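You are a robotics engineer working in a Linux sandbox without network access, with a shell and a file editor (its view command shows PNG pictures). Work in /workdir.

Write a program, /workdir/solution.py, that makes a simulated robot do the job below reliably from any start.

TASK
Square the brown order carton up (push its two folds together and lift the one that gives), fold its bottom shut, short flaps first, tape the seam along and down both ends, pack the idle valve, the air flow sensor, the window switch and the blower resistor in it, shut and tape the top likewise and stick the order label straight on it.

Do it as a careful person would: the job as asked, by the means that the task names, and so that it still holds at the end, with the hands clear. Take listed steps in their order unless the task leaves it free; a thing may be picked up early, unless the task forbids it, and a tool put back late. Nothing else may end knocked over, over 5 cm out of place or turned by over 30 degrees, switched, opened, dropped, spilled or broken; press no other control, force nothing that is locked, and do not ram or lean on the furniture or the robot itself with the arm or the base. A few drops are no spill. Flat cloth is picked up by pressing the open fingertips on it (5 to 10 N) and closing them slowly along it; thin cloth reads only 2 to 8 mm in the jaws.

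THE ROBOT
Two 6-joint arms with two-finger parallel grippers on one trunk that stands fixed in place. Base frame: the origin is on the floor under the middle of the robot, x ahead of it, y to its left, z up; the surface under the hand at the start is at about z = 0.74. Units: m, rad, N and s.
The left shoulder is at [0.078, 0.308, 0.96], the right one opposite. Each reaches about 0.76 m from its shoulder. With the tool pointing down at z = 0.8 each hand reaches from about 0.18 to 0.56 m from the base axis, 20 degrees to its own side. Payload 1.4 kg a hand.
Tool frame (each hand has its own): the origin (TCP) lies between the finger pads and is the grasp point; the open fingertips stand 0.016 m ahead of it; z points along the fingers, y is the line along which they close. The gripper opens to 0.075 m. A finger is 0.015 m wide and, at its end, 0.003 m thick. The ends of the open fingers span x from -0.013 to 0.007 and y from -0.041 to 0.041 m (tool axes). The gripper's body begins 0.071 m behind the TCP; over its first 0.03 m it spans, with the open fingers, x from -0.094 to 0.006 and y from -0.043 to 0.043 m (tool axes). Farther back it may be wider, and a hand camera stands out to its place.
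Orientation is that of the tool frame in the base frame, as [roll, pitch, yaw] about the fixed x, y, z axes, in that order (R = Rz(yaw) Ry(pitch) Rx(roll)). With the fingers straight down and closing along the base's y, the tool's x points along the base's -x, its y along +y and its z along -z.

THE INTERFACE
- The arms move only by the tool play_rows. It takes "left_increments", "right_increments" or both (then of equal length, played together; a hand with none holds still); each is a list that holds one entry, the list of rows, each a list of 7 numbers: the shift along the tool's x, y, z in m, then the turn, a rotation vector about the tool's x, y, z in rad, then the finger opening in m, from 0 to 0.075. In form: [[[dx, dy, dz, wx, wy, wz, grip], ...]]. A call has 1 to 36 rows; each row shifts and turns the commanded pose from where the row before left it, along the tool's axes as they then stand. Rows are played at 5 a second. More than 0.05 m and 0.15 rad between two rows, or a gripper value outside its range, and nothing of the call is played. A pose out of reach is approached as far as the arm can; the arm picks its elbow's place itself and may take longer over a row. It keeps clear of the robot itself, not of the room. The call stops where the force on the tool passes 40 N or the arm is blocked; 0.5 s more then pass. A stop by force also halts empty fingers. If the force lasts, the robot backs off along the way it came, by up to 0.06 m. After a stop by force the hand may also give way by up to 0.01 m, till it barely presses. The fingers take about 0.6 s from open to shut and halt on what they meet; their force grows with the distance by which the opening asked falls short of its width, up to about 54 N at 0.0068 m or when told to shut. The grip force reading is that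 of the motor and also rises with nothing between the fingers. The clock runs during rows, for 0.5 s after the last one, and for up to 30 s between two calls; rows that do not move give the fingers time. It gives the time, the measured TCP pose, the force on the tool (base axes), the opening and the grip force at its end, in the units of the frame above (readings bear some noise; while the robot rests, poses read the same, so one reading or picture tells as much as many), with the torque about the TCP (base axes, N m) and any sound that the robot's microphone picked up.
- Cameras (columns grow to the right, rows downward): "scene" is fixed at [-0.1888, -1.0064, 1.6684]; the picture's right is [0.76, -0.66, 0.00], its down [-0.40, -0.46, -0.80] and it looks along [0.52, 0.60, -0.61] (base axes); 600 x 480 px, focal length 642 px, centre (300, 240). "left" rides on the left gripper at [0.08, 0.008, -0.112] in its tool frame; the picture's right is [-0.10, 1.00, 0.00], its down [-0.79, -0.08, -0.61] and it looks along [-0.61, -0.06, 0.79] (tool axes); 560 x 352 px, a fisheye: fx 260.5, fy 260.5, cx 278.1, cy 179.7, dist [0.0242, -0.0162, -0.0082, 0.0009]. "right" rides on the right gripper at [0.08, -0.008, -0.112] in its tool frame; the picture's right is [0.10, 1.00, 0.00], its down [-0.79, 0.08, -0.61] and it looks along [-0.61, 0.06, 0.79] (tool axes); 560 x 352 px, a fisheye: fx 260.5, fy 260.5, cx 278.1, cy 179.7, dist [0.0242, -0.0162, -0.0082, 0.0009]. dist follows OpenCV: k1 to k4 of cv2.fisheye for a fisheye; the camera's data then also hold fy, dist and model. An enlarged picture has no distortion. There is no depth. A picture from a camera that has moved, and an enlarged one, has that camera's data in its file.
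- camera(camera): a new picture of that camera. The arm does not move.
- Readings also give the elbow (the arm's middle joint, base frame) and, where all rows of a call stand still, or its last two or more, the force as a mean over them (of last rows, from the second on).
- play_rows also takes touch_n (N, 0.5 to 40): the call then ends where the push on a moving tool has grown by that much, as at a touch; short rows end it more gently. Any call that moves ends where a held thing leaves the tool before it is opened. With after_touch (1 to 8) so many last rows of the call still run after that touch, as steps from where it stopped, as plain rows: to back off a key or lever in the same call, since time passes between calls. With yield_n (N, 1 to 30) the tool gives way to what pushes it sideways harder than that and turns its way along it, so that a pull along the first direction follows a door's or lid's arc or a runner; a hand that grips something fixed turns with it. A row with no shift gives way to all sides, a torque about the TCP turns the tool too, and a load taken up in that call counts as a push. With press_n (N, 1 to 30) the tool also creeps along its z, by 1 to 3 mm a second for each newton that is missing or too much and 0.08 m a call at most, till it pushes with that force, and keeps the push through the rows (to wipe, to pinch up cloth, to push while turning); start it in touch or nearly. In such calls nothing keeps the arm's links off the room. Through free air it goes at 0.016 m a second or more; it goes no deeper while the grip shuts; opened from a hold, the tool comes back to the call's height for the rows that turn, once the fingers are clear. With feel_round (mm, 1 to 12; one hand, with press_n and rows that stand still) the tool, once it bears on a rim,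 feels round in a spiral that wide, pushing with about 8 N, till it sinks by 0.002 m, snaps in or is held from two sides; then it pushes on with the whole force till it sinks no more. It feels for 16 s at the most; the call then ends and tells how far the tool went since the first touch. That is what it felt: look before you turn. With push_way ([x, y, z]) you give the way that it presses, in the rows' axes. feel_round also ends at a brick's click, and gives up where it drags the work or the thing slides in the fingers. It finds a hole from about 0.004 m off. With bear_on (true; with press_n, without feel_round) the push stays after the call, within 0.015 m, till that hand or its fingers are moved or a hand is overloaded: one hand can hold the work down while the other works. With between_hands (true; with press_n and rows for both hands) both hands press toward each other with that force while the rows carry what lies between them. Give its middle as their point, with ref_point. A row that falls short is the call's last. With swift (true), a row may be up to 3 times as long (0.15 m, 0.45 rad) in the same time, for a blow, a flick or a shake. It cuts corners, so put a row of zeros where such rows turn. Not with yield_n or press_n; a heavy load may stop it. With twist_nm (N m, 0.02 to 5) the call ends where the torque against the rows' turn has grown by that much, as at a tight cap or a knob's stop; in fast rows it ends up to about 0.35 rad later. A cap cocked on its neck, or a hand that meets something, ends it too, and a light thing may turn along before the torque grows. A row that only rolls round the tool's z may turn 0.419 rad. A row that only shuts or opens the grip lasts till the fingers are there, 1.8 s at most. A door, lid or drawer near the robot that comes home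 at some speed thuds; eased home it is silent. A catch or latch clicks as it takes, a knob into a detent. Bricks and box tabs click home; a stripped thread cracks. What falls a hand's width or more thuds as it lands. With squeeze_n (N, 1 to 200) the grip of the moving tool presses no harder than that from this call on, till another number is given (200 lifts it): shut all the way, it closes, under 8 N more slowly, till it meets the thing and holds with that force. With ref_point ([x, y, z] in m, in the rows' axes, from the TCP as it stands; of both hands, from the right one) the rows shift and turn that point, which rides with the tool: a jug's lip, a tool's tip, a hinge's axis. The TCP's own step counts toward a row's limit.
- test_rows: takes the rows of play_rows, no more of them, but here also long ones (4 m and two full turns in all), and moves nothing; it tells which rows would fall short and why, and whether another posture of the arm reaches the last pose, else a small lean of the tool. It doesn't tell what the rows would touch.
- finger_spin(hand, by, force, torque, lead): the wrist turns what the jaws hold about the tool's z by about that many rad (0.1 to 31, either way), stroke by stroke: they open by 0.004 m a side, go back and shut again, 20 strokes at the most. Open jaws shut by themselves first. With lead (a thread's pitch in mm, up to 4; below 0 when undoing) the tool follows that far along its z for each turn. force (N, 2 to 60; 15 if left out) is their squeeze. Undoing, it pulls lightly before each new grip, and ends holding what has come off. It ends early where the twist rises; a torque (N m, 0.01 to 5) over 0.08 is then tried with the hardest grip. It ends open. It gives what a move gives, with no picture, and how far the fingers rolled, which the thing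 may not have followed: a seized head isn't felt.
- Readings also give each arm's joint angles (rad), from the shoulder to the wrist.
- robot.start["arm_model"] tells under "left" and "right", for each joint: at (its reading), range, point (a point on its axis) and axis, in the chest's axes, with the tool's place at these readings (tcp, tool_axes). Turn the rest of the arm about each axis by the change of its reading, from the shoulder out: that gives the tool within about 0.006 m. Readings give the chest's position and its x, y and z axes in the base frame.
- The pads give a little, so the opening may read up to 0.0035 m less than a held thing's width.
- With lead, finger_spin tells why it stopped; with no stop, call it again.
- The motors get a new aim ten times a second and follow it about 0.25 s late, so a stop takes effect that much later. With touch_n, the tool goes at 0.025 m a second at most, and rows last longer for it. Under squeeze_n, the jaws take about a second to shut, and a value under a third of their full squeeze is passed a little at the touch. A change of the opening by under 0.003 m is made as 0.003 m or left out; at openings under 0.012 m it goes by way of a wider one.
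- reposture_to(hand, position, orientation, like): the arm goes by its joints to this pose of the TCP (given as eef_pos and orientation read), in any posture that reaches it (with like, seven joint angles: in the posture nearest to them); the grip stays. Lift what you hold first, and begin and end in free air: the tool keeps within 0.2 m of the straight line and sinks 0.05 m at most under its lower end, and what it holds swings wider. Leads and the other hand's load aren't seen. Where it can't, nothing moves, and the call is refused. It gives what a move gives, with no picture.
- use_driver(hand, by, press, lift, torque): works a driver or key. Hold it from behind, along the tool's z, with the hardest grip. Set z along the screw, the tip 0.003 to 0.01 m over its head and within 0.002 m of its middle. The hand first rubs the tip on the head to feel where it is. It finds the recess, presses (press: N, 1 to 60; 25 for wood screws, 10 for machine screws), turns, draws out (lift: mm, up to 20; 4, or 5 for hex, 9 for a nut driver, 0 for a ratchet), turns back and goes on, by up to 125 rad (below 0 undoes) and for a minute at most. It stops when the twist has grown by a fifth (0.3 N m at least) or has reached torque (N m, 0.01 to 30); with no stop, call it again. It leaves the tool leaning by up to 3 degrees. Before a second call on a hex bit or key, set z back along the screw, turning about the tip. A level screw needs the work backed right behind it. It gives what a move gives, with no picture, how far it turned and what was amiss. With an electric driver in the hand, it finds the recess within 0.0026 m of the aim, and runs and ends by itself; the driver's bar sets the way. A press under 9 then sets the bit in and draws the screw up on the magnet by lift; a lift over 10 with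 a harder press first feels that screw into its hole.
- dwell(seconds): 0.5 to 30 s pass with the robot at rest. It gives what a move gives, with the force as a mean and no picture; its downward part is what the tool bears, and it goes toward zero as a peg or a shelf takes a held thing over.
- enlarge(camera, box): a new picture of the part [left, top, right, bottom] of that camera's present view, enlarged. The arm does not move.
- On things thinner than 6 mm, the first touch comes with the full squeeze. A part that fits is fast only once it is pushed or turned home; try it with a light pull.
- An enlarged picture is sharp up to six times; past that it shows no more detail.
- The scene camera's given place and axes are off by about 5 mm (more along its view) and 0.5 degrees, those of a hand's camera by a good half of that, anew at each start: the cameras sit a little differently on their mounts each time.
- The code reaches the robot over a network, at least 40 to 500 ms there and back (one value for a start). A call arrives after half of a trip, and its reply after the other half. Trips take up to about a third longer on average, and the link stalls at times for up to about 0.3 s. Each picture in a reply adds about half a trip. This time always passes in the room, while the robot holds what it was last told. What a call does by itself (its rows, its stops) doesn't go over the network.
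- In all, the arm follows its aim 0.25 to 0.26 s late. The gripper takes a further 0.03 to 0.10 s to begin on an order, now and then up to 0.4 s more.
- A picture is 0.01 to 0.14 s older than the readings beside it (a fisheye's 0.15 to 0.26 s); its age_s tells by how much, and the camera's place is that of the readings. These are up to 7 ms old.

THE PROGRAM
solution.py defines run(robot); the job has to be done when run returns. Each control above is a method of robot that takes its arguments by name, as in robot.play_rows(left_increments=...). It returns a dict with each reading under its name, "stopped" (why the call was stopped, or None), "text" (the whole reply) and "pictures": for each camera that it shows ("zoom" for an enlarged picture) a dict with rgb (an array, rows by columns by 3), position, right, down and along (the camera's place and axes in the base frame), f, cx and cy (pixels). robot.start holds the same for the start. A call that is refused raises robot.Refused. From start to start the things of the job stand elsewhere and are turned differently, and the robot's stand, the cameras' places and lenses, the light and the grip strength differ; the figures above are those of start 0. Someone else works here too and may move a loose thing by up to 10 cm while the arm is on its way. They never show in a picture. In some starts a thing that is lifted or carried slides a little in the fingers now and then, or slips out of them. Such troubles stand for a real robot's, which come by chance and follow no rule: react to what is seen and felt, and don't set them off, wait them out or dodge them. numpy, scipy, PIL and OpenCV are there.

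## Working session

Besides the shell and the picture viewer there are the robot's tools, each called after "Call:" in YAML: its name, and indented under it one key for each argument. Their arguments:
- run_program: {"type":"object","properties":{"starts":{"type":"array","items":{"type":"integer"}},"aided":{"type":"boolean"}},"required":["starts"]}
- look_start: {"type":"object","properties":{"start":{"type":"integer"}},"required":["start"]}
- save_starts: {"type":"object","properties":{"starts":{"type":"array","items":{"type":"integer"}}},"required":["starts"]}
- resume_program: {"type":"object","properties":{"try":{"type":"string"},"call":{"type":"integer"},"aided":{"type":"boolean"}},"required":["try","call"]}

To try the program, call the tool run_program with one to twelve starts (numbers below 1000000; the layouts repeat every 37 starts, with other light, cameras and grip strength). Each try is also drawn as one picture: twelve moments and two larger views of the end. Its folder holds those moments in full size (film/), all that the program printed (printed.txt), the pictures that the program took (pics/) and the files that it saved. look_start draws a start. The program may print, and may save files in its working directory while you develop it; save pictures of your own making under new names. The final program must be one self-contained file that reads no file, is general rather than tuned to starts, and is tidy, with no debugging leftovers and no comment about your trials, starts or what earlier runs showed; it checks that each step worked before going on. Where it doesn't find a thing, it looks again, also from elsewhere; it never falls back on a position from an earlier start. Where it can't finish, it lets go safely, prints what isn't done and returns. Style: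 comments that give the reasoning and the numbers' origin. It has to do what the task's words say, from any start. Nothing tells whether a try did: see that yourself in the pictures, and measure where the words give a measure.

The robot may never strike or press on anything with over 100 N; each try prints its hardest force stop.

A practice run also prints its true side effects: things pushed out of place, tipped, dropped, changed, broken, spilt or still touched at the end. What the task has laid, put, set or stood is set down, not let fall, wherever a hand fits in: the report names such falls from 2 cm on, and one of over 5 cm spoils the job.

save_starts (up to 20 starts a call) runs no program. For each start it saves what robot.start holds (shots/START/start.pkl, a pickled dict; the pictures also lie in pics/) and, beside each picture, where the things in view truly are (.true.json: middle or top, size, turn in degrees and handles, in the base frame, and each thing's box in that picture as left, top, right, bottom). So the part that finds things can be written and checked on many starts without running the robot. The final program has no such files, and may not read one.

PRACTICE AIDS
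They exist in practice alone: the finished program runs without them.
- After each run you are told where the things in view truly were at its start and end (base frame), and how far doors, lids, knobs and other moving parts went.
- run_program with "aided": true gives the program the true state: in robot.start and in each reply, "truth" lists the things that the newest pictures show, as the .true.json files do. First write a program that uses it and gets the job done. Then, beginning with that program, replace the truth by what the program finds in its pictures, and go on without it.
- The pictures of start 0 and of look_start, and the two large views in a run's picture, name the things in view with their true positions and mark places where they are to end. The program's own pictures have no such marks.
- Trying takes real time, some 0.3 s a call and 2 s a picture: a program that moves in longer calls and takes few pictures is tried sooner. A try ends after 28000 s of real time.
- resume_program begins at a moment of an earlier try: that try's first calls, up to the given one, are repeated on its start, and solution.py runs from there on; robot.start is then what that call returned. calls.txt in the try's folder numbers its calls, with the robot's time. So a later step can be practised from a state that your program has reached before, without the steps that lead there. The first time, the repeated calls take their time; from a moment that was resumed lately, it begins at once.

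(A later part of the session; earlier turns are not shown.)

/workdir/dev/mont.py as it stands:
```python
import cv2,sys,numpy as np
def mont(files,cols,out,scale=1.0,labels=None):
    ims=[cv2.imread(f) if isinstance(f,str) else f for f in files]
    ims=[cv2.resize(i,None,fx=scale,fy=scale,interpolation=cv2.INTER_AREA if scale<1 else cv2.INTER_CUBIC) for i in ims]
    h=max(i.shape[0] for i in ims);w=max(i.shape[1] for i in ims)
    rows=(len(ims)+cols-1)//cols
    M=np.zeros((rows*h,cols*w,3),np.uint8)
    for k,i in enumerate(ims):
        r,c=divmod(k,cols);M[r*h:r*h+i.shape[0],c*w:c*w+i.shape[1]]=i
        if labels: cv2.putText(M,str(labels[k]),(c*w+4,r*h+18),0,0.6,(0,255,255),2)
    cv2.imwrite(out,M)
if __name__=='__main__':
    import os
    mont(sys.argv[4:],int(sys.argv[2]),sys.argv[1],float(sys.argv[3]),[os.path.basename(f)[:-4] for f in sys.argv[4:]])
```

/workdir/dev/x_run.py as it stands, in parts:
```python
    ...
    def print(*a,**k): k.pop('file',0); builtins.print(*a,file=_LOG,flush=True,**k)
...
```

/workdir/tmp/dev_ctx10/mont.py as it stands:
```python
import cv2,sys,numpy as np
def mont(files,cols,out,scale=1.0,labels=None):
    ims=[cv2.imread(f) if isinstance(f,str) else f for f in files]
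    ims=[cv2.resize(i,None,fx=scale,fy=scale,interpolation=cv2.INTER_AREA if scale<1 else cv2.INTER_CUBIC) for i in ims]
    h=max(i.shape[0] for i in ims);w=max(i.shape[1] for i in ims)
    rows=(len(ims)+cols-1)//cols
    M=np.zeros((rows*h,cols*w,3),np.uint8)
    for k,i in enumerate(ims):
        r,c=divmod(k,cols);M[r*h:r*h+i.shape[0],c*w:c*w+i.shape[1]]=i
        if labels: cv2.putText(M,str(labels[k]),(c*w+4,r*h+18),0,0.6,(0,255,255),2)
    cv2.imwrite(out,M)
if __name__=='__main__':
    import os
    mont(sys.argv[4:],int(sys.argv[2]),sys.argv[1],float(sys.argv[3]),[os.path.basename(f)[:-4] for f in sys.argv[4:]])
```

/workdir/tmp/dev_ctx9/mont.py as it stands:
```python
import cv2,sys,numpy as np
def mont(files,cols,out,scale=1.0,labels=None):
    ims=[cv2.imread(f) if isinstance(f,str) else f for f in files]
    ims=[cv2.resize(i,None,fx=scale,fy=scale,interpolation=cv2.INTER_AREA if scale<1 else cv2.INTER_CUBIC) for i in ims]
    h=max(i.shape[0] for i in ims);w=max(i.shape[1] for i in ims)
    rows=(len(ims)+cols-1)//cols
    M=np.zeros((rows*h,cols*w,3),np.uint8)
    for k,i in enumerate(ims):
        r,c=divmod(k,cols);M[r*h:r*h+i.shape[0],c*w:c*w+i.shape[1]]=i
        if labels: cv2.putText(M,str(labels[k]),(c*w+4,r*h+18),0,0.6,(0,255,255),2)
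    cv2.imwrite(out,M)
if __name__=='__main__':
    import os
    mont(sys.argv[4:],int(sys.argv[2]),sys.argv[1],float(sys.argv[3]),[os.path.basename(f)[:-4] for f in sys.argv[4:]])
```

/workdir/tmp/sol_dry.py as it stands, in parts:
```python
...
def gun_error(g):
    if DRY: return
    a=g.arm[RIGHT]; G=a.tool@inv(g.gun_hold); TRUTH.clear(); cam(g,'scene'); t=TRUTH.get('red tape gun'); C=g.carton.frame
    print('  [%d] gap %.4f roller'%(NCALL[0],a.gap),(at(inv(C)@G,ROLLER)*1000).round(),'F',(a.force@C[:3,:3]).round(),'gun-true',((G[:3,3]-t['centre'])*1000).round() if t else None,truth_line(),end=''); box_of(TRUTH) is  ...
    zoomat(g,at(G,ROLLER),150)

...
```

```bash
cd /workdir; for r in 079_start40 079_start46; do echo $r; grep -E "roller|heard|^== (5|9)" runs/$r/log.txt | sed -E 's/ (btf|fbf|bbf|lbf|ltf|lw|box).*//; s/gap //; s/   >> //; s/heard: //; s/gun-true/gt/' | tr -s ' ' | tr -d '.' | tr '\n' ';' | sed 's/== /\n== /g' ; echo; done; ls runs/079_start40/pics | grep zoom | tr '\n' ' ' | cut -c1-1200; cat dev/last.sh; cat dev/m_things.py
```

```text
079_start40

== 5 taping the bottom [139] t=339; [164] 00217 roller [ 469 -305 -122] F [ 1 0 -7] gt [27 4 -6] ;[179] rip; [180] 00217 roller [126 3 -36] F [ 9 -1 -4] gt [26 20 -9];[182] rip; [183] 00219 roller [123 -1 -15] F [11 1 -4] gt [25 20 -9];[188] rip; [189] 00217 roller [110 -1 13] F [3 0 4] gt [ 27 15 -10];[191] rip, rip; [192] 00217 roller [43 -4 12] F [4 0 4] gt [ 26 14 -10]; [200] 00217 roller [42 -4 12] F [4 1 4] gt [ 26 14 -10];[202] rip, rip, rip, rip, rip, rip;[203] rip; [204] 00217 roller [-112 -3 15] F [2 1 5] gt [24 12 -7];[209] rip; [210] 00217 roller [-134 1 -11] F [-7 2 -4] gt [24 8 -5];[212] rip; [213] 00217 roller [-133 0 -28] F [-6 0 1] gt [23 8 -5]; [215] 00217 roller [-133 0 -28] F [-6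 0 1] gt [23 8 -5]; [218] 00217 roller [-129 0 -28] F [-8 -1 -6] gt [24 9 -6];[220] snap; [221] 00217 roller [-131 3 -29] F [-10 -3 -4] gt [23 8 -6];
== 9 taping the top [474] t=1080; [489] 00217 roller [ 499 -368 -36] F [ 0 -0 -6] gt [27 5 -6] ;[503] rip; [504] 00217 roller [127 -0 -36] F [11 1 -4] gt [ 23 19 -11];[506] rip; [507] 00217 roller [125 -2 -11] F [11 2 -4] gt [ 22 19 -11];[512] rip; [513] 00217 roller [107 -5 11] F [ 2 -1 6] gt [ 24 14 -12];[515] rip, rip; [516] 00217 roller [42 -9 11] F [4 0 4] gt [ 23 13 -11]; [524] 00217 roller [42 -9 11] F [3 1 3] gt [ 23 14 -11];[526] rip, rip, rip, rip; [528] 00217 roller [-106 -13 13] F [ 3 -1 3] gt [21 11 -9];[533] snap, rip; [534] 00217 roller [-135 -1 -7] F [-8 3 -4] gt [21 8 -4];[536] rip; [537] 00217 roller [-135 -1 -26] F [-9 -0 0] gt [21 8 -4];[540] rip;[542] snap, rip;[544] rip; [545] 00217 roller [-134 -1 -61] F [-8 -0 1] gt [21 8 -4];[547] snap; [548] 00219 roller [-132 -1 -60] F [-9 2 -5] gt [22 8 -4]; [579] 00219 roller [ 501 -362 -46] F [-1 -1 -6] gt [28 5 1] ;[593] rip; [594] 00219 roller [146 3 -34] F [10 1 -6] gt [ 16 13 -13];[596] rip; [597] 00219 roller [145 -2 -12] F [12 1 -6] gt [ 16 13 -13];[602] rip; [603] 00219 roller [107 -3 9] F [ 1 -1 5] gt [ 17 8 -13];[605] rip, rip, rip; [606] 00219 roller [38 -7 9] F [3 1 3] gt [ 16 7 -13]; [614] 00219 roller [38 -7 9] F [4 1 4] gt [ 16 7 -13];[616] rip, rip, rip, rip, rip;[617] rip, rip; [618] 00219 roller [-129 -21 -16] F [ 3 -1 -5] gt [14 3 -8]; [624] 00219 roller [-114 -13 -5] F [-5 3 -5] gt [15 2 -7]; [627] 00219 roller [-113 -4 -5] F [-7 -1 7] gt [17 2 -7]; [636] 00221 roller [-112 13 -10] F [-12 -2 14] gt [21 2 -9]; [639] 00219 roller [-110 27 -5] F [-11 -1 9] gt [24 6 -9]; [642] 00219 roller [-108 37 -2] F [-9 -1 9] gt [27 8 -9]; [645] 00217 roller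 [-106 46 -1] F [-8 -0 8] gt [ 29 9 -11]; [648] 00217 roller [-104 52 -0] F [-7 -0 7] gt [ 31 10 -11]; [651] 00217 roller [-103 59 1] F [-5 1 5] gt [ 33 12 -12];[654] snap; [683] 00217 roller [ 479 -365 -42] F [-1 1 -6] gt [26 5 -5] ;[697] rip; [698] 00217 roller [133 -1 -36] F [12 1 -3] gt [ 22 18 -12];[700] rip; [701] 00219 roller [131 -4 -13] F [12 1 -4] gt [ 22 18 -11];[706] rip; [707] 00217 roller [106 -5 11] F [ 1 -1 7] gt [ 24 13 -12];[709] rip, rip, rip; [710] 00217 roller [42 -7 11] F [4 1 3] gt [ 23 13 -11]; [718] 00217 roller [41 -8 11] F [3 1 2] gt [ 22 13 -11];[720] rip, rip, rip, rip, rip;[721] rip; [722] 00217 roller [-106 -11 13] F [ 2 -0 4] gt [21 11 -8];[727] rip; [728] 00217 roller [-130 -5 -7] F [-8 3 -4] gt [20 8 -5];[730] rip; [731] 00217 roller [-129 -4 -25] F [-8 -1 1] gt [21 8 -5]; [733] 00217 roller [-129 -4 -25] F [-8 -1 1] gt [21 8 -5]; [736] 00217 roller [-127 -3 -24] F [-8 2 -4] gt [21 7 -5];[738] snap; [739] 00219 roller [-128 -0 -26] F [-9 -0 -3] gt [22 8 -6];
079_start46

== 5 taping the bottom [147] t=376; [170] 00218 roller [ 438 -235 -122] F [ 2 0 -7] gt [ 4 4 -6]; [196] 00218 roller [ 393 -181 -121] F [ 0 -0 -7] gt [ 4 4 -5];[210] rip; [211] 00218 roller [130 1 -36] F [11 3 -3] gt [ 1 9 -11] rbf=92;[213] rip; [214] 00218 roller [129 -1 -14] F [12 3 -2] gt [ 1 9 -11] rbf=92;[219] rip; [220] 00218 roller [111 -1 11] F [3 3 4] gt [ 5 5 -12] rbf=92;[222] rip, rip; [223] 00218 roller [44 -3 11] F [3 2 4] gt [ 3 5 -12] rbf=92; [231] 00218 roller [43 -3 11] F [5 3 4] gt [ 4 4 -11] rbf=92;[233] rip, rip, rip, rip, rip;[234] rip, rip; [235] 00218 roller [-116 -2 13] F [2 0 5] gt [ 3 3 -8] rbf=92;[240] rip; [241] 00218 roller [-133 2 -10] F [-8 4 -2] gt [ 3 -2 -6] rbf=92;[243] rip; [244] 00218 roller [-133 5 -25] F [-6 0 0] gt [ 3 -1 -6] rbf=92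; [246] 00218 roller [-133 5 -25] F [-6 0 0] gt [ 3 -1 -6] rbf=92; [249] 00218 roller [-131 7 -25] F [-7 0 -6] gt [ 5 -1 -5] rbf=92;[251] snap; [252] 00218 roller [-132 7 -24] F [-8 -2 -6] gt [ 6 -1 -6] rbf=92;[314] thud;
199_zoom.json 199_zoom.png 215_zoom.json 215_zoom.png 218_zoom.json 218_zoom.png 224_zoom.json 224_zoom.png 227_zoom.json 227_zoom.png 235_zoom.json 235_zoom.png 239_zoom.json 239_zoom.png 245_zoom.json 245_zoom.png 248_zoom.json 248_zoom.png 250_zoom.json 250_zoom.png 253_zoom.json 253_zoom.png 256_zoom.json 256_zoom.png 538_zoom.json 538_zoom.png 553_zoom.json 553_zoom.png 556_zoom.json 556_zoom.png 562_zoom.json 562_zoom.png 565_zoom.json 565_zoom.png 573_zoom.json 573_zoom.png 577_zoom.json 577_zoom.png 583_zoom.json 583_zoom.png 586_zoom.json 586_zoom.png 594_zoom.json 594_zoom.png 597_zoom.json 597_zoom.png 628_zoom.json 628_zoom.png 643_zoom.json 643_zoom.png 646_zoom.json 646_zoom.png 652_zoom.json 652_zoom.png 655_zoom.json 655_zoom.png 663_zoom.json 663_zoom.png 667_zoom.json 667_zoom.png 673_zoom.json 673_zoom.png 676_zoom.json 676_zoom.png 685_zoom.json 685_zoom.png 688_zoom.json 688_zoom.png 691_zoom.json 691_zoom.png 694_zoom.json 694_zoom.png 697_zoom.json 697_zoom.png 700_zoom.json 700_zoom.png 732_zoom.json 732_zoom.png 747_zoom.json 747_zoom.png 750_zoom.json 750_zoom.png 756_zoom.json 756_zoom.png 759_zoom.json 759_zoom.png 767_zoom.json 767_zoom.png 771_zoom.jso
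#!/bin/bash
# last.sh [pattern] [cols] [scale] [tailN] : montage of the newest run's pictures
cd /workdir; d=${D:-$(ls -d runs/* | sort -V | tail -1)}; python3 dev/mont.py ${O:-tmp/a.png} ${2:-3} ${3:-1} $(ls $d/pics/*.png | sort -V | grep -v /000_ | grep -E "${1:-.}" | tail -${4:-12}); echo $d

# ------------------------------------------------------------------ the other things
# Sizes as measured on them. The tape gun's frame lies amid it as it lies on its side:
# x towards the nose, z up. It rolls towards its -y.

GUN_HALF, GUN_WEIGHT, GUN_BALANCE = 0.029, 4.2, np.array([0.01, 0, 0])
ROLLER, ROLLER_RADIUS = np.array([0.141, -0.05, 0.003]), 0.0125
ROLL, ROLL_RADIUS, HANDLE_Y = np.array([0.036, 0.0085, 0]), 0.054, -0.0175
GUN_BALLS = np.array([[*(ROLLER + z * Z), ROLLER_RADIUS] for z in (0.013, -0.013)] + [[0.1, -0.025, 0, 0.025], [*ROLL, 0.058]]
                     + [[x, HANDLE_Y, 0, 0.018] for x in (-0.04, -0.075, -0.11, -0.14)])
GUN_SHAPE = [np.array([ROLL + ROLL_RADIUS * rot(Z, angle) @ X + z * Z for angle in range(0, 360, 20) for z in (-0.027, 0.027)]),
             Box(pose(), (-0.1535, HANDLE_Y - 0.011, -0.018), (-0.023, HANDLE_Y + 0.011, 0.014)).corners()]
LABEL, FEEDER_HEIGHT = np.array([0.114, 0.076, 0]), 0.075
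PART = np.array([0.074, 0.044, 0.031])        # the four parts are within 0.006 of this


def part_box(place, size=PART + 0.006):
    """A part's frame lies on the table under its middle."""
    return Box(place, np.multiply(size, (-0.5, -0.5, 0)), np.multiply(size, (0.5, 0.5, 1)))


def gun_boxes(gun):
    return [Box(gun, (-0.02, -0.05, -GUN_HALF), (0.092, 0.063, GUN_HALF)), Box(gun, (0.09, -0.063, -GUN_HALF), (0.154, -0.01, GUN_HALF)),
            Box(gun, (-0.154, -0.03, -0.018), (-0.02, -0.005, 0.016))]


def feeder_boxes(label):
    """The label's x runs from its free end into the feeder."""
    return [Box(label, (-0.033, -0.06, -FEEDER_HEIGHT), (0.085, 0.06, 0))]


def sheet_boxes(foot):
    """The instruction sheet, leaning back along x from the middle of its foot, and the stand behind it."""
    return [Box(foot @ pose(R=rot(Y, 30)), (0, -0.215, 0), (0.06, 0.215, 0.315)), Box(foot, (0.08, -0.215, 0), (0.26, 0.215, 0.12))]


def flat_boxes(flat):
    """The flat carton's layers. Its frame lies on the table under the lower long wall, x towards the fold that gives."""
    half, gap = WALL / 2 + FLAP, CARD / 2
    return [Box(flat, (gap - LONG / 2, -half, 0), (LONG / 2, half, CARD)),
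            Box(flat @ pose(-LONG / 2 * X, rot(Y, -2)), (gap, CARD - half, 0.003), (SHORT + gap, half - CARD, 0.007)),
            Box(flat, (SHORT - LONG / 2 + gap, -half, 0.005), (SHORT + LONG / 2 - gap, half, 0.013))]
```

```bash
cd /workdir; D=runs/079_start40 dev/last.sh '/(239|245|565|577|583|586|667|673|676|771|777|780)_zoom' 4 0.5 12; python3 -c "
from PIL import Image; print(Image.open('tmp/a.png').size)"
```

```text
runs/079_start40
(1200, 720)
```

View /workdir/tmp/a.png

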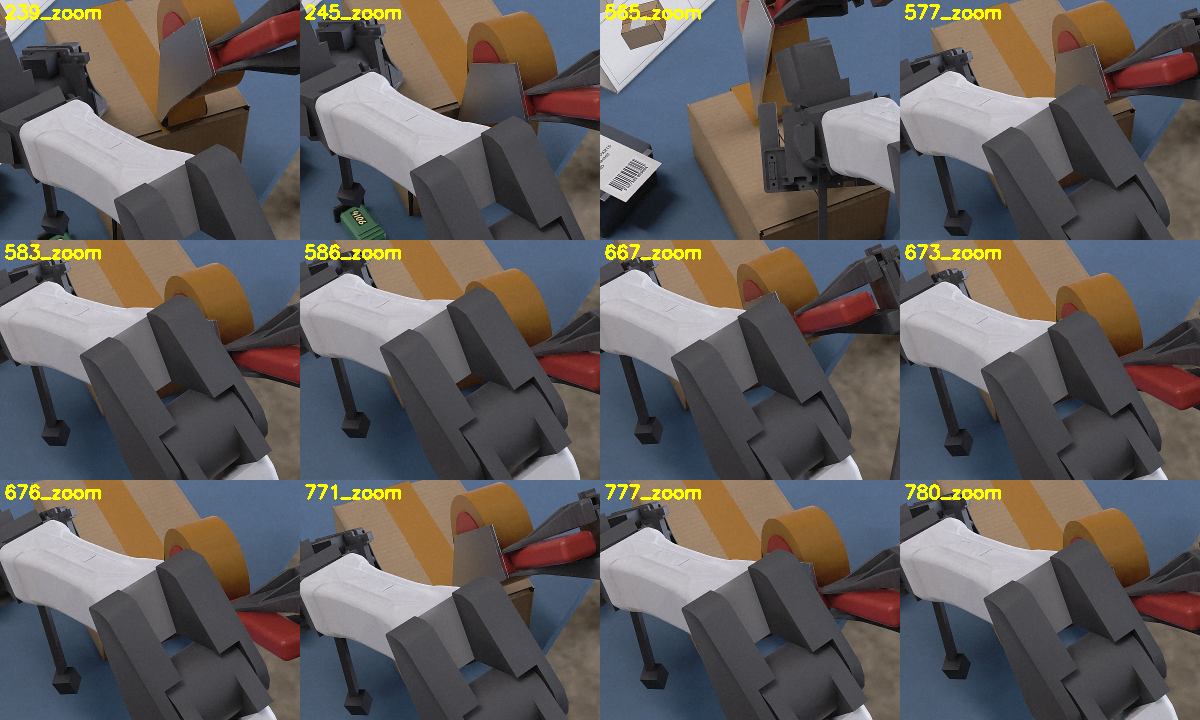

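```bash
cd /workdir; cat dev/m_arm.py; sed -n '/^class Finding/,$p' dev/m_find.py | sed -n '/def find_gun/,/def find_parts\|def fit_part/p;/def expect(/,$p'; cat dev/m_carton.py; cat dev/mk.sh
```

```text
# ------------------------------------------------------------------ moving the soft arms
# Each joint is a spring with dry friction. Both figures come from the lag of the
# joint readings behind the command, set against the force and torque readings.

STIFFNESS = np.array([76, 76, 76, 9.6, 9.4, 10])
# Beyond the motors, unseen by the readings, a joint has some play and sags for each metre of the
# hand's lever. These two come from matching the hand cameras' pictures over many postures.
PLAY = np.radians([0.16, 0.03, 0, 0, 0.09, 0.09])
SAG, HAND_BALANCE = np.radians([0, 1.0, 1.2, 3.2, 6.0, 0]), np.array([-0.04, 0, -0.13])


def friction_lag(q):
    return np.radians([0.38, max(0.3, 1.0 + 0.9 * np.sin(q[1])), 1.05, 0.9, 0.8, 0.67])


class Arm:
    """Where one arm is meant to be, and the command that gets it there."""

    def __init__(self, side, readings):
        self.side, self.readings = side, readings
        self.offset = np.zeros(6)             # how far each joint truly lies from its reading
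        self.mount = pose()                   # and the camera from its given place
        self.sliding = np.zeros(6)            # the way each joint last went, -1 to 1
        self.q, self.sent = self.joints, self.reading
        self.trim = np.zeros(6)               # what the spring model leaves unexplained
        self.push, self.grip = np.zeros(3), float(np.clip(self.gap, 0, OPEN))
        self.empty()

    def empty(self):
        self.held, self.taken_at = 0.0, None  # the width of what it holds, and the pose in which it took that
        self.load = np.zeros((0, 4))          # balls (x, y, z, radius) round it
        self.weight, self.weight_at, self.push_at = 0.0, TIP, TIP

    @property
    def reading(self):
        turn = Rotation.from_euler("xyz", self.readings[self.side + "_orientation"])
        return pose(self.readings[self.side + "_eef_pos"], turn.as_matrix())

    def unread(self, q):
        return self.offset - PLAY * self.sliding - SAG * lever(self.side, q, HAND_BALANCE)[:, 2]

    @property
    def joints(self):
        q = inverse(self.side, self.reading)[0]
        return q + self.unread(q)

    @property
    def tool(self):
        return forward(self.side, self.joints)

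    @property
    def tip(self):
        return at(self.tool, TIP)

    @property
    def aim(self):
        return forward(self.side, self.q)

    @property
    def gap(self):
        return self.readings[self.side + "_finger_gap"]

    @property
    def holding(self):
        return 0 < self.held < 3 * self.gap

    def command(self, q, push):
        """The pose to send so that friction, load and push leave the joints at q."""
        self.sliding = np.clip(self.sliding + (q - self.q) / np.radians(0.25), -1, 1)
        self.q, self.push = q, push
        torque = lever(self.side, q, self.push_at) @ push + lever(self.side, q, self.weight_at) @ (self.weight * Z)
        ahead = q - self.unread(q) + friction_lag(q) * self.sliding + self.trim + torque / STIFFNESS
        return forward(self.side, np.clip(ahead, LOW + [0, 0, 0.3, 0.005, 0.005, 0.005], HIGH - 0.005))


class Arms:
    """Plays joint paths and straight lines on one arm or both."""

    def __init__(self, robot):
        self.robot = robot
        self.readings = dict(robot.start)
        self.arm = {side: Arm(side, self.readings) for side in SIDES}
        self.moving, self.heard = False, ""

    def call(self, control, **arguments):
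        reply = getattr(self.robot, control)(**arguments)
        self.readings.update(reply)
        self.moving = control == "play_rows"
        self.heard += "".join(line for line in reply["text"].splitlines() if line.startswith("heard"))
        return reply

    def play(self, paths, push=None, grip=None, **options):
        """paths: joint angles by side, one per row. push: the force to exert at the end, or one per row.
        grip: the opening, or the first and last one. Tells whether all of it was within reach."""
        count = max(len(path) for path in paths.values())
        targets, openings = {}, {}
        for side, path in paths.items():
            arm = self.arm[side]
            openings[side] = np.linspace(*np.broadcast_to((grip or {}).get(side, arm.grip), 2), count + 1)[1:]
            arm.grip = float(openings[side][-1])
            forces = np.asarray((push or {}).get(side, arm.push), float)
            if forces.ndim == 1:
                forces = np.linspace(arm.push, forces, count + 1)[1:]
            path = list(path) + [path[-1]] * (count - len(path))
            targets[side] = [arm.command(q, force) for q, force in zip(path, forces)]
        rows = {side: [] for side in paths}
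        for k in range(count):
            # A row may span 0.05 m and 0.15 rad at most.
            steps = [np.divide(apart(self.arm[side].sent, targets[side][k]), (0.048, 0.145)) for side in paths]
            pieces = int(1 + np.max(steps))
            for side in paths:
                arm = self.arm[side]
                begin = arm.sent
                for piece in range(1, pieces + 1):
                    T = between(begin, targets[side][k], piece / pieces)
                    step, arm.sent = inv(arm.sent) @ T, T
                    rows[side].append([float(v) for v in (*step[:3, 3], *turn_of(step[:3, :3]), openings[side][k])])
        for first in range(0, max(map(len, rows.values())), 36):
            part = {side + "_increments": [rows[side][first:first + 36]] for side in paths}
            reply = self.call("play_rows", **part, **options)
            if reply["stopped"] or "out of reach" in reply["text"]:
                # After a stop the robot takes its present pose as the command.
                for side in paths:
                    arm = self.arm[side]
                    arm.q, arm.sent, arm.sliding, arm.push = arm.joints, arm.reading, np.zeros(6), np.zeros(3)
                if reply["stopped"]:
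                    raise Missed(reply["stopped"])
                return False
        if any(self.arm[side].held and not self.arm[side].holding for side in paths):
            raise Missed("a thing has slipped out of the jaws")
        return True

    def line(self, ways, pace=0.025, rest=0, **options):
        """Straight lines through the poses given by side, at pace metres a row."""
        ways = {side: way if isinstance(way, list) else [way] for side, way in ways.items()}
        paths = {side: [] for side in ways}
        now = {side: self.arm[side].aim for side in ways}
        for k in range(max(map(len, ways.values()))):
            goal = {side: way[min(k, len(way) - 1)] for side, way in ways.items()}
            count = int(1 + np.max([np.divide(apart(now[side], goal[side]), (pace, 4 * pace)) for side in ways]))
            for side in ways:
                for i in range(1, count + 1):
                    q, room = inverse(side, between(now[side], goal[side], i / count))
                    if room < -0.1:
                        raise Missed("the %s arm cannot reach" % side)
                    paths[side].append(np.clip(q, LOW, HIGH))
            now = goal
        return self.play({side: path + path[-1:] * rest for side, path in paths.items()}, **options)

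    def stay(self, sides, rows=2, **options):
        return self.play({side: [self.arm[side].q] * rows for side in sides}, **options)

    def set_grip(self, side, opening, rows=4, **options):
        return self.stay([side], rows, grip={side: opening}, **options)

    def grasp(self, side, widths, squeeze):
        """Shut the jaws on a thing whose width lies between these two."""
        arm = self.arm[side]
        self.set_grip(side, 0, 7, squeeze_n=squeeze)
        if not widths[0] < arm.gap < widths[1]:
            self.set_grip(side, OPEN)
            raise Missed("the jaws have not got the thing")
        arm.held, arm.taken_at = arm.gap, arm.aim

    def settle(self, *sides, within=0.0015):
        """In free air: trim the command until the joints read what they should."""
        for _ in range(3):
            off = [side for side in sides if np.linalg.norm(
                at(self.arm[side].tool, self.arm[side].push_at) - at(self.arm[side].aim, self.arm[side].push_at)) > within]
            if not off:
                return
            for side in off:
                arm = self.arm[side]
                short = arm.q - arm.joints
                wrong = np.abs(short) > np.radians(0.12)
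                onward = wrong & (short * arm.sliding > 0.8 * np.abs(short))
                arm.trim = np.clip(arm.trim + short * np.where(onward, 1.0, 0.5 * wrong), -0.06, 0.06)
                arm.sliding = np.where(wrong, np.sign(short), arm.sliding)
            self.stay(off)

    def wait(self, seconds):
        self.call("dwell", seconds=seconds)
    def expect(self, carton):
        self.carton, self.solids["carton"] = carton, carton.boxes()

    def view_carton(self, again):
        """Pictures from each hand that has the carton in sight; a free hand goes to look if none has it whole."""
        points = np.vstack(corners_of(self.solids["carton"]))
        shares = {side: self.share_seen(side, arm.aim[None], points)[0] for side, arm in self.arm.items()}
        views = []
        if again or max(shares.values()) < 0.8:
            side = RIGHT if again % 2 and not len(self.arm[RIGHT].load) else LEFT
            views.append(self.look_at(side, points, 0.38, again))
            del shares[side]
        return views + [self.look(side) for side in shares if shares[side] > 0.4]

    def fit_carton(self, patches, carton, shear):
        for spread in ((0.012, 0.012, 4, shear), (0.05, 0.05, 15, shear), (0.006, 0.006, 3, shear)):
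            change, match = fit(patches, lambda *move: corners_of(carton.moved(*move).boxes()), np.zeros(4), spread)
            carton = carton.moved(*change)
            if match > 0.95 and length(change[:2]) < 0.025:
                break
        return sum(patch.under(corners_of(carton.boxes())).sum() for patch in patches), match, carton

    def find_carton(self, rivals=(), shear=2.5, **folded):
        """Put right where the carton stands and, till it is taped, how far it is out of square. Rivals are other ways it may be.
        Gives how well its tape is seen, from -1 to 1."""
        self.carton.folded.update(folded)
        self.solids["carton"] = [box for carton in (self.carton, *rivals) for box in carton.boxes()]
        for again in range(3):
            views = self.view_carton(again)
            for view in views:
                view.hide_boxes(self.boxes("carton", "sheet", "trunk"), nearer=length(self.carton.middle - view.frame[:3, 3]) + 0.08)
            patches = patches_of(views, "card", self.carton.middle, 0.25)
            fits = [self.fit_carton(patches, carton, 0 if self.taped else shear) for carton in (self.carton, *rivals)]
            # Its outline is much the same whichever side it lies on, but the tape tells.
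            strips = [Patch(view, "tape", self.carton.middle, 0.25) for view in views if min(self.carton.folded.values()) == 90]
            tapes = [np.concatenate([[0], *(strip.under(carton.tape(strip.frame[:3, 3])) for strip in strips)]) for _, _, carton in fits]
            scores = np.array([fitted[0] + tape.sum() for fitted, tape in zip(fits, tapes)])
            best = scores.argmax() if scores.max() > scores[0] + 0.012 * abs(fits[0][0]) else 0
            _, match, carton = fits[best]
            seen(self, views, carton, match); (rivals or strips) and print('  rivals', [(round(f[0]), round(t.sum()), round(agreement(t), 2)) for f, t in zip(fits, tapes)])
            if match > 0.88 - 0.04 * again:
                self.expect(carton)
                return agreement(tapes[best])
        raise Failed("the carton does not stand as it should")

    def find_folded(self, edge):
        """Whether a long flap has gone over; it then springs back to about 45 degrees."""
        self.find_carton([self.carton.moved()], **{edge: 45})
        return self.carton.folded[edge] > 0

    def find_table(self, views):
        blue = [cells for cells in blobs(fused(views, "thing", self.table) < -0.6, 0.03) if len(cells) * CELL ** 2 > 0.02]
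        if not blue:
            raise Failed("the table is not in sight")
        self.outline = cv2.approxPolyDP(cv2.convexHull(np.float32(np.vstack(blue))), 0.008, True)[:, 0]
        self.on_table = within(self.outline, GROUND) > 0.004
        for view in views:
            view.mark_table(self.outline, self.table)

    def find_flat(self, views, level=0.0):
        """The flat carton, and from it the table's height where the views allow that."""
        cells = likest(blobs((fused(views, "card", self.table + 0.01) > 0.3) & self.on_table, 0.1), (0.41, 0.27), "flat carton")
        guess = np.r_[rectangle(cells)[0], self.table]
        # The dark slots between the flaps lie 0.035 from the middle, away from the fold that gives.
        slots = grid(np.arange(-0.045, -0.025, 0.001), (-0.11, -0.09, -0.07, 0.07, 0.09, 0.11), [0.012]).reshape(-1, 6, 3)
        contrast = np.array([[np.ptp(view.sample(np.where(view.hidden, np.nan, view.light), at(standing(*guess), slots * (way, 1, 1)), np.nan), 0)
                              for view in views] for way in (1, -1)])
        guess[2] += 180 * (np.nanmedian(contrast[1]) > np.nanmedian(contrast[0]))
        found, _ = fit(patches_of(views, "card", guess[[0, 1, 3]], 0.27, 8),
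                       lambda *place: corners_of(flat_boxes(standing(*place) @ pose(-SHORT / 2 * X))), guess, (0.006, 0.006, 1.5, level))
        self.table, self.flat = found[3], standing(*found) @ pose(-SHORT / 2 * X)
        self.solids["carton"] = flat_boxes(self.flat)

    def find_sheet(self, views):
        white = blobs((fused(views, "paper", self.table + 0.01) > 0.5) & self.on_table, 0.02)
        if not white:
            raise Failed("the instruction sheet is not in sight")
        # Its foot is the longest edge that faces the robot.
        hull = cv2.approxPolyDP(cv2.convexHull(np.float32(white[0])), 0.015, True)[:, 0]
        edges = np.roll(hull, -1, 0) - hull
        k = edges[:, 1].argmin()
        foot = standing(*(hull[k] + edges[k] / 2), heading(edges[k]) + 90, self.table)
        found, _ = fit(patches_of(views, "paper", at(foot, (0.07, 0, 0.13)), 0.3),
                       lambda *place: corners_of(sheet_boxes(foot @ standing(*place, 0))[:1]), np.zeros(3), (0.01, 0.02, 2))
        self.solids["sheet"] = sheet_boxes(foot @ standing(*found, 0))

    def find_gun(self, views):
    def find_gun(self, views):
        height = self.table + GUN_HALF
        height = self.table + GUN_HALF
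        brown = self.solids["sheet"][:1] + self.solids["carton"]
        brown = self.solids["sheet"][:1] + self.solids["carton"]
        clear = np.min([box.distance(GROUND + self.table * Z) for box in brown], 0) > 0.012
        clear = np.min([box.distance(GROUND + self.table * Z) for box in brown], 0) > 0.012
        for view in views:
        for view in views:
            view.hide_boxes(brown)
            view.hide_boxes(brown)
        cells = likest(blobs(cv2.dilate(np.uint8((fused(views, "gun", height) > 0.3) & self.on_table & clear), np.ones((3, 3))), 0.012),
        cells = likest(blobs(cv2.dilate(np.uint8((fused(views, "gun", height) > 0.3) & self.on_table & clear), np.ones((3, 3))), 0.012),
                       (0.28, 0.13), "tape gun")
                       (0.28, 0.13), "tape gun")
        # The roll is its thickest part, and what is red beside that is the handle.
        # The roll is its thickest part, and what is red beside that is the handle.
        roll = cells[(cdist(cells[::3], cells[::3]) < ROLL_RADIUS).sum(1).argmax() * 3]
        roll = cells[(cdist(cells[::3], cells[::3]) < ROLL_RADIUS).sum(1).argmax() * 3]
        red = roll - GROUND[fused(views, "red", height) > 0.3][:, :2]
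        red = roll - GROUND[fused(views, "red", height) > 0.3][:, :2]
        yaw = heading(red[np.abs(length(red) - 0.14) < 0.055].sum(0)) - 11
        yaw = heading(red[np.abs(length(red) - 0.14) < 0.055].sum(0)) - 11
        guess = np.r_[roll - (rot(Z, yaw) @ ROLL)[:2], yaw]
        guess = np.r_[roll - (rot(Z, yaw) @ ROLL)[:2], yaw]
        found, match = fit(patches_of(views, "gun", (*guess[:2], height), 0.19),
        found, match = fit(patches_of(views, "gun", (*guess[:2], height), 0.19),
                           lambda *place: [at(standing(*place, height), solid) for solid in GUN_SHAPE], guess, (0.012, 0.012, 6))
                           lambda *place: [at(standing(*place, height), solid) for solid in GUN_SHAPE], guess, (0.012, 0.012, 6))
        self.gun = standing(*found, height)
        self.gun = standing(*found, height)
        self.solids["gun"] = gun_boxes(self.gun)
        self.solids["gun"] = gun_boxes(self.gun)
        seen_gun(self, views, match)
        seen_gun(self, views, match)
        return match > 0.5
        return match > 0.5


    def find_label(self, views):
    def find_label(self, views):
        height = self.table + FEEDER_HEIGHT
        height = self.table + FEEDER_HEIGHT
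        guess = rectangle(likest(blobs((fused(views, "paper", height) > 0) & self.on_table, 0.04), LABEL[:2], "label"))[0]
        guess = rectangle(likest(blobs((fused(views, "paper", height) > 0) & self.on_table, 0.04), LABEL[:2], "label"))[0]
        found, _ = fit(patches_of(views, "paper", (*guess[:2], height), 0.1),
        found, _ = fit(patches_of(views, "paper", (*guess[:2], height), 0.1),
                       lambda *place: [Box(standing(*place, height), -LABEL / 2, LABEL / 2).corners()], guess, (0.004, 0.004, 3))
                       lambda *place: [Box(standing(*place, height), -LABEL / 2, LABEL / 2).corners()], guess, (0.004, 0.004, 3))
        # The feeder hands the label out towards the worker.
        # The feeder hands the label out towards the worker.
        self.label = standing(*found[:2], wrap(found[2], 180), height)
        self.label = standing(*found[:2], wrap(found[2], 180), height)
        self.solids["feeder"] = feeder_boxes(self.label)
        self.solids["feeder"] = feeder_boxes(self.label)


    def expect_parts(self, parts):
    def expect_parts(self, parts):
        self.parts, self.solids["parts"] = list(parts), [*map(part_box, parts)]
        self.parts, self.solids["parts"] = list(parts), [*map(part_box, parts)]


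    def find_parts(self, views, count):
    def find_parts(self, views, count):
        """Whatever else lies on the table and has a part's size. Tells whether there are that many."""
        height, found = self.table + PART[2] / 2, []
        known = self.boxes("trunk", "parts")
        for view in views:
            view.hide_boxes(known + [Box(self.label, -LABEL / 2, LABEL / 2)])
        clear = np.min([box.distance(GROUND + height * Z) for box in known], 0) > 0.008
        for cells in blobs((fused(views, "part", height) > 0.4) & self.on_table & clear, 0.012):
            sides = rectangle(cells)[1]
            if 0.0006 < len(cells) * CELL ** 2 < 0.009 and (sides > (0.04, 0.016)).all() and min(length(cells[0] - FOOT[side][:2]) for side in SIDES) < 0.85:
                # Two parts that nearly touch make one patch.
                shares = cv2.kmeans(np.float32(cells), 1 + int(sides[0] > 0.105), None, (cv2.TERM_CRITERIA_MAX_ITER, 20, 0), 3,
                                    cv2.KMEANS_PP_CENTERS)[1][:, 0]
                for own in (cells[shares == k] for k in set(shares)):
                    found.append(self.fit_part(views, standing(*own.mean(0), heading(np.linalg.eigh(np.cov(own.T))[1][:, 1]), self.table)))
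        seen_parts(self, views, found)
        self.expect_parts([part for part, match in sorted(found, key=lambda fitted: -fitted[1])[:count] if match > 0.2])
        return len(self.parts) == count

    def look_for_parts(self, count, near):
        """Round the places where parts were last known to be."""
        points = at_each(np.array(near), 0.07 * Box.SIGNS[::2] * (1, 1, 0)).reshape(-1, 3) * (1, 1, 0) + self.table * Z
        views = []
        for again in range(6):
            views.append(self.look_at(SIDES[again % 3 == 2], points, 0.4, again, self.boxes("trunk", "parts", "sheet", "gun")))
            if self.find_parts(views, count):
                return True
        return False

    def fit_part(self, views, guess, turned=12):
        found, match = fit(patches_of(views, "part", at(guess, PART[2] / 2 * Z), 0.075),
                           lambda x, y, yaw, *size: [part_box(guess @ standing(x, y, yaw, 0), size).corners()],
                           np.r_[0, 0, 0, PART - 0.01 * Y], (0.004, 0.004, turned, 0.002, 0.005, 0.002))
        return guess @ standing(*found[:3], 0), match

# ------------------------------------------------------------------ the carton
# Sizes between the creases, as measured on the carton; its weight in N as read while it hangs in the jaws.

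LONG, SHORT, WALL, FLAP, CARD, CARTON_WEIGHT = 0.24, 0.17, 0.101, 0.085, 0.004, 1.1
NEAR, FAR = ENDS = ("near", "far")
INWARD = {NEAR: 0, RIGHT: 90, FAR: 180, LEFT: 270}


class Carton:
    """The opened carton. Its frame lies amid the creases of the end in work, x along the seam, z out of that end.
    Its height runs from there to the other end, with that end's flaps while they are open."""

    def __init__(self, frame, height, shear=0.0, folded=None):
        self.frame, self.height, self.shear = frame, height, shear
        self.folded = dict(folded or dict.fromkeys(INWARD, 0.0))

    @property
    def middle(self):
        return at(self.frame, -WALL / 2 * Z)

    def moved(self, x=0.0, y=0.0, yaw=0.0, shear=0.0):
        move = standing(x, y, yaw, 0)
        return Carton(pose(self.middle) @ move @ pose(-self.middle) @ self.frame, self.height, self.shear + shear, self.folded)

    def crease(self, edge):
        """A frame on a flap's crease, x inward. The short flaps are creased one thickness lower."""
        R, shear = rot(Z, INWARD[edge]), rot(Z, self.shear)
        if edge in ENDS:
            return self.frame @ pose(R @ (-LONG / 2, 0, -CARD), shear @ R)
        return self.frame @ pose(shear @ R @ (-SHORT / 2, 0, 0), R)

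    def flap(self, edge, angle=None):
        """That frame turned with the flap, which runs along its z."""
        return self.crease(edge) @ pose(R=rot(Y, self.folded[edge] if angle is None else angle))

    def boxes(self, **angles):
        boxes = []
        for edge in INWARD:
            crease, half = self.crease(edge), np.array([CARD, SHORT if edge in ENDS else LONG, 0]) / 2
            depth = self.height - 2 * CARD * (edge in ENDS)
            flap = crease @ pose(R=rot(Y, angles.get(edge, self.folded[edge])))
            boxes += [Box(crease, -half - depth * Z, half), Box(flap, -half, half + FLAP * Z)]
        return boxes

    def tape(self, eye):
        """The corners of the tape along the seam, which is 0.048 wide, unless that point sees it only edge on or from behind."""
        strip = Box(self.frame, (-LONG / 2, -0.02, CARD / 2), (LONG / 2, 0.02, CARD / 2))
        return [strip.corners()] if unit(at(inv(self.frame), eye))[2] > 0.25 else []

    def resting(self, table):
        """The four ways in which it may come to rest round its long axis, the nearest first."""
        points, axis = at(inv(self.frame), np.vstack(corners_of(self.boxes()))), self.frame[:3, 0] * (1, 1, 0)
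        middle = (points.min(0) + points.max(0)) / 2
        frames = [held_at(at(self.frame, middle), frame_zx(rot(axis, turn) @ Z, axis), middle) for turn in (0, 90, 180, 270)]
        return [Carton(pose((table - at(frame, points)[:, 2].min()) * Z) @ frame, self.height, self.shear, self.folded)
                for frame in sorted(frames, key=lambda frame: apart(frame, self.frame)[1])]
#!/bin/bash
# usage: mk.sh mod1 mod2 ... (stdin = experiment)
cd /workdir; (for m in "$@"; do cat dev/$m.py; echo; done; cat; cat dev/guard.py) > solution.py; python3 -m py_compile solution.py
```

```bash
cd /workdir; cat dev/m_view.py; grep -n "def " dev/m_eyes.py dev/m_find.py; sed -n '/def look(/,/def survey\|def calibrate/p' dev/m_eyes.py | head -60
```

```text
# ------------------------------------------------------------------ pictures
# Things are told apart by their warmth, the logarithm of red over blue, which shade hardly
# changes. Counted from the blue table's, it is 0.35 for grey, 0.73 for card and over 1.1 for the gun.

class View:
    """One picture. Its frame has x to the right, y down and z along the view."""

    ANGLES = np.linspace(0, 1.3, 400)

    def __init__(self, name, picture):
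        self.name, self.rgb = name, np.ascontiguousarray(picture["rgb"])
        self.frame = pose(picture["position"], frame_zx(picture["along"], picture["right"]))
        self.focal = np.array([picture["f"], picture["fy"]])
        self.centre = np.array([picture["cx"], picture["cy"]])
        self.radii = self.ANGLES * np.polyval([*picture["dist"][::-1], 1], self.ANGLES ** 2)
        self.all_rays = np.float32(self.rays(np.indices(self.rgb.shape[:2])[::-1].transpose(1, 2, 0)))
        self.hidden = self.all_rays[..., 2] < 0.5         # the fisheye's picture ends 60 degrees off its axis
        self.read_colours()

    def read_colours(self):
        logs = np.log(cv2.GaussianBlur(np.float32(self.rgb), (0, 0), 0.6) + 10)
        warmth, light = logs[..., 0] - logs[..., 2], logs.mean(-1)
        blue = (warmth < -0.27) & ~self.hidden
        # The cameras balance their colours as they go; where no table is in sight its usual values serve.
        table = (np.median(warmth[blue]), np.median(light[blue])) if blue.sum() > 3000 else (-0.4, 4.85)
        self.warmth, self.light = warmth - table[0], light - table[1]
        self.off_table = np.zeros_like(blue)
        self.green = logs[..., 1] - (logs[..., 0] + logs[..., 2]) / 2

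    def evidence(self, stuff):
        """For each pixel, from 1 if it surely shows that stuff to -1 if surely not."""
        if stuff == "card":
            sure = np.minimum((self.warmth - 0.53) / 0.1, np.maximum(1.2 - self.warmth, 0) / 0.1)
        elif stuff == "gun":
            sure = np.minimum((self.warmth - 0.53) / 0.1, np.where(self.off_table, (self.warmth - 0.93) / 0.15, 1).clip(0))
        elif stuff == "tape":
            sure = (self.warmth - 0.88) / 0.1
        elif stuff == "red":
            sure = np.minimum((self.warmth - 0.8) / 0.1, (-self.green - 0.12) / 0.08)
        elif stuff == "paper":
            sure = np.minimum((self.light - 0.2) / 0.1, (0.2 - np.abs(self.warmth - 0.36)) / 0.06)
            sure = cv2.morphologyEx(sure, cv2.MORPH_CLOSE, np.ones((7, 7)))       # over the print
        else:                                             # anything but the table
            black = np.minimum((-self.light - 0.75) / 0.2, (self.warmth - 0.09) / 0.06)
            sure = np.maximum.reduce([(self.warmth - 0.17) / 0.08, (self.green - 0.12) / 0.05, black])
        if stuff == "part":                               # none of the four is brown, but for the yellow numbers on them
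            sure = np.minimum(sure, cv2.morphologyEx((0.58 - self.warmth) / 0.08, cv2.MORPH_CLOSE, np.ones((21, 21))))
        if stuff in ("card", "gun"):
            # Blur takes about a pixel off these outlines.
            sure = cv2.dilate(sure, cv2.getStructuringElement(cv2.MORPH_CROSS, (3, 3)))
        return np.float32(np.clip(sure, -1, np.where(self.off_table, 0.25, 1))) * ~self.hidden

    def mark_table(self, outline, height):
        """The floor is as brown as the card, so what is not seen against the table proves little."""
        corners = (np.c_[outline, np.full(len(outline), height)] - self.frame[:3, 3]) @ self.frame[:3, :3]
        self.off_table = (self.all_rays @ np.float32(cross(corners, np.roll(corners, -1, 0)).T) > 0).any(-1)

    def project(self, points):
        local = (np.asarray(points) - self.frame[:3, 3]) @ self.frame[:3, :3]
        radius = np.interp(np.arctan2(length(local[..., :2]), local[..., 2]), self.ANGLES, self.radii)
        return unit(local[..., :2]) * radius[..., None] * self.focal + self.centre

    def rays(self, pixels):
        """In the camera's own axes."""
        flat = (np.asarray(pixels) - self.centre) / self.focal
        angle = np.interp(length(flat), self.radii, self.ANGLES)[..., None]
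        return np.concatenate([unit(flat) * np.sin(angle), np.cos(angle)], -1)

    def sample(self, image, points, beyond=0):
        """An image of this picture's size, read where a sheet of points appears."""
        return cv2.remap(np.float32(image), np.float32(self.project(points)), None, cv2.INTER_LINEAR, borderValue=beyond)

    def hide(self, centres, radii):
        """Mark what these balls cover; those that hold the camera itself cover nothing."""
        local = (centres - self.frame[:3, 3]) @ self.frame[:3, :3]
        ahead = length(local) > radii + 0.05
        cones = np.arcsin((radii[ahead] + 0.004) / length(local[ahead]))
        self.hidden |= (self.all_rays @ np.float32(unit(local[ahead]).T) > np.float32(np.cos(cones))).any(-1)

    def hide_boxes(self, boxes, margin=0.006, nearer=np.inf):
        for box in boxes:
            self.hidden |= box.entry(self.frame[:3, 3], self.all_rays @ self.frame[:3, :3].T, margin) < nearer


class Patch:
    """A view's evidence round a point, as a camera without distortion would show it."""

    def __init__(self, view, stuff, point, radius):
        way = point - view.frame[:3, 3]
        self.frame = pose(view.frame[:3, 3], frame_zx(way, view.frame[:3, 0]))
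        self.half = int(np.clip(radius / 0.0012, 70, 180))
        self.focal = self.half / np.tan(np.arcsin(min(radius / length(way), 0.82)))
        rows, columns = (np.indices((2 * self.half, 2 * self.half)) - self.half) / self.focal
        rays = np.dstack([columns, rows, np.ones_like(rows)])
        # Each pixel counts as much as it covers of the real picture, but no more than from 0.4 m away.
        self.evidence = view.sample(view.evidence(stuff), at(self.frame, rays))
        self.evidence *= (view.focal[0] / self.focal * min(length(way) / 0.4, 1)) ** 2 / length(rays) ** 3

    def under(self, solids):
        """The evidence within the outline of some convex solids, each given by its corners."""
        mask = np.zeros(self.evidence.shape, np.uint8)
        for corners in solids:
            local = (corners - self.frame[:3, 3]) @ self.frame[:3, :3]
            pixels = local[:, :2] / np.maximum(local[:, 2:], 0.01) * self.focal + self.half
            cv2.fillConvexPoly(mask, cv2.convexHull(np.int32(16 * pixels)), 1, shift=4)
        return self.evidence[mask.view(bool)]


def agreement(evidence):
    return evidence.sum() / (np.abs(evidence).sum() + 30)


def fit(patches, model, guess, spread, rounds=20):
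    """The numbers for which a model's outline holds the most evidence, found by ever narrower trials.
    Also gives the mean evidence within that outline: near 1 if the thing is really there."""
    random, count = np.random.default_rng(0), 12 + 4 * len(guess)
    middle, shape = np.zeros(len(guess)), np.eye(len(guess))

    def evidence(steps):
        solids = model(*(guess + steps * spread))
        return np.concatenate([patch.under(solids) for patch in patches])

    for _ in range(rounds):
        trials = random.multivariate_normal(middle, shape, count)
        best = trials[np.argsort([10 * steps @ steps - evidence(steps).sum() for steps in trials])[:count // 4]]
        shape = 0.55 * shape + 0.45 * (best - middle).T @ (best - middle) / len(best)
        middle = best.mean(0)
    return guess + middle * spread, agreement(evidence(middle))


def patches_of(views, stuff, point, radius, most=5):
    """Of the views that show the most of that stuff there."""
    patches = [Patch(view, stuff, np.asarray(point), radius) for view in views]
    return sorted(patches, key=lambda patch: -patch.under([point + radius * Box.SIGNS / 3]).clip(0).sum())[:most]


def corners_of(boxes):
    return [box.corners() for box in boxes]
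dev/m_eyes.py:16:def matched_rays(views):
dev/m_eyes.py:33:def calibrate(views):
dev/m_eyes.py:67:    def look(self, side):
dev/m_eyes.py:78:    def survey(self):
dev/m_eyes.py:93:    def share_seen(self, side, tools, points, past=()):
dev/m_eyes.py:103:    def look_at(self, side, points, distance, again=0, past=()):
dev/m_find.py:8:def fused(views, stuff, height):
dev/m_find.py:18:def blobs(mask, thinnest):
dev/m_find.py:26:def rectangle(cells):
dev/m_find.py:32:def likest(found, sides, name):
dev/m_find.py:40:def within(outline, points):
dev/m_find.py:51:    def look(self, side):
dev/m_find.py:57:    def find_all(self):
dev/m_find.py:68:    def expect(self, carton):
dev/m_find.py:71:    def view_carton(self, again):
dev/m_find.py:82:    def fit_carton(self, patches, carton, shear):
dev/m_find.py:90:    def find_carton(self, rivals=(), shear=2.5, **folded):
dev/m_find.py:113:    def find_folded(self, edge):
dev/m_find.py:118:    def find_table(self, views):
dev/m_find.py:127:    def find_flat(self, views, level=0.0):
dev/m_find.py:141:    def find_sheet(self, views):
dev/m_find.py:154:    def find_gun(self, views):
dev/m_find.py:174:    def find_label(self, views):
dev/m_find.py:183:    def expect_parts(self, parts):
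dev/m_find.py:186:    def find_parts(self, views, count):
dev/m_find.py:205:    def look_for_parts(self, count, near):
dev/m_find.py:215:    def fit_part(self, views, guess, turned=12):
    def look(self, side):
        arm = self.arm[side]
        if self.moving:                       # the arm follows late, and a picture is up to 0.26 s old
            self.wait(0.5)
        view = View(side, self.call("camera", camera=side)["pictures"][side])
        view.joints, view.frame = arm.joints, arm.tool @ inv(arm.reading) @ view.frame @ arm.mount
        for body in self.arm.values():
            centres, radii = body_balls(body.side, body.joints, body.gap, body.load)
            view.hide(centres, radii)
        return view

    def survey(self):
```

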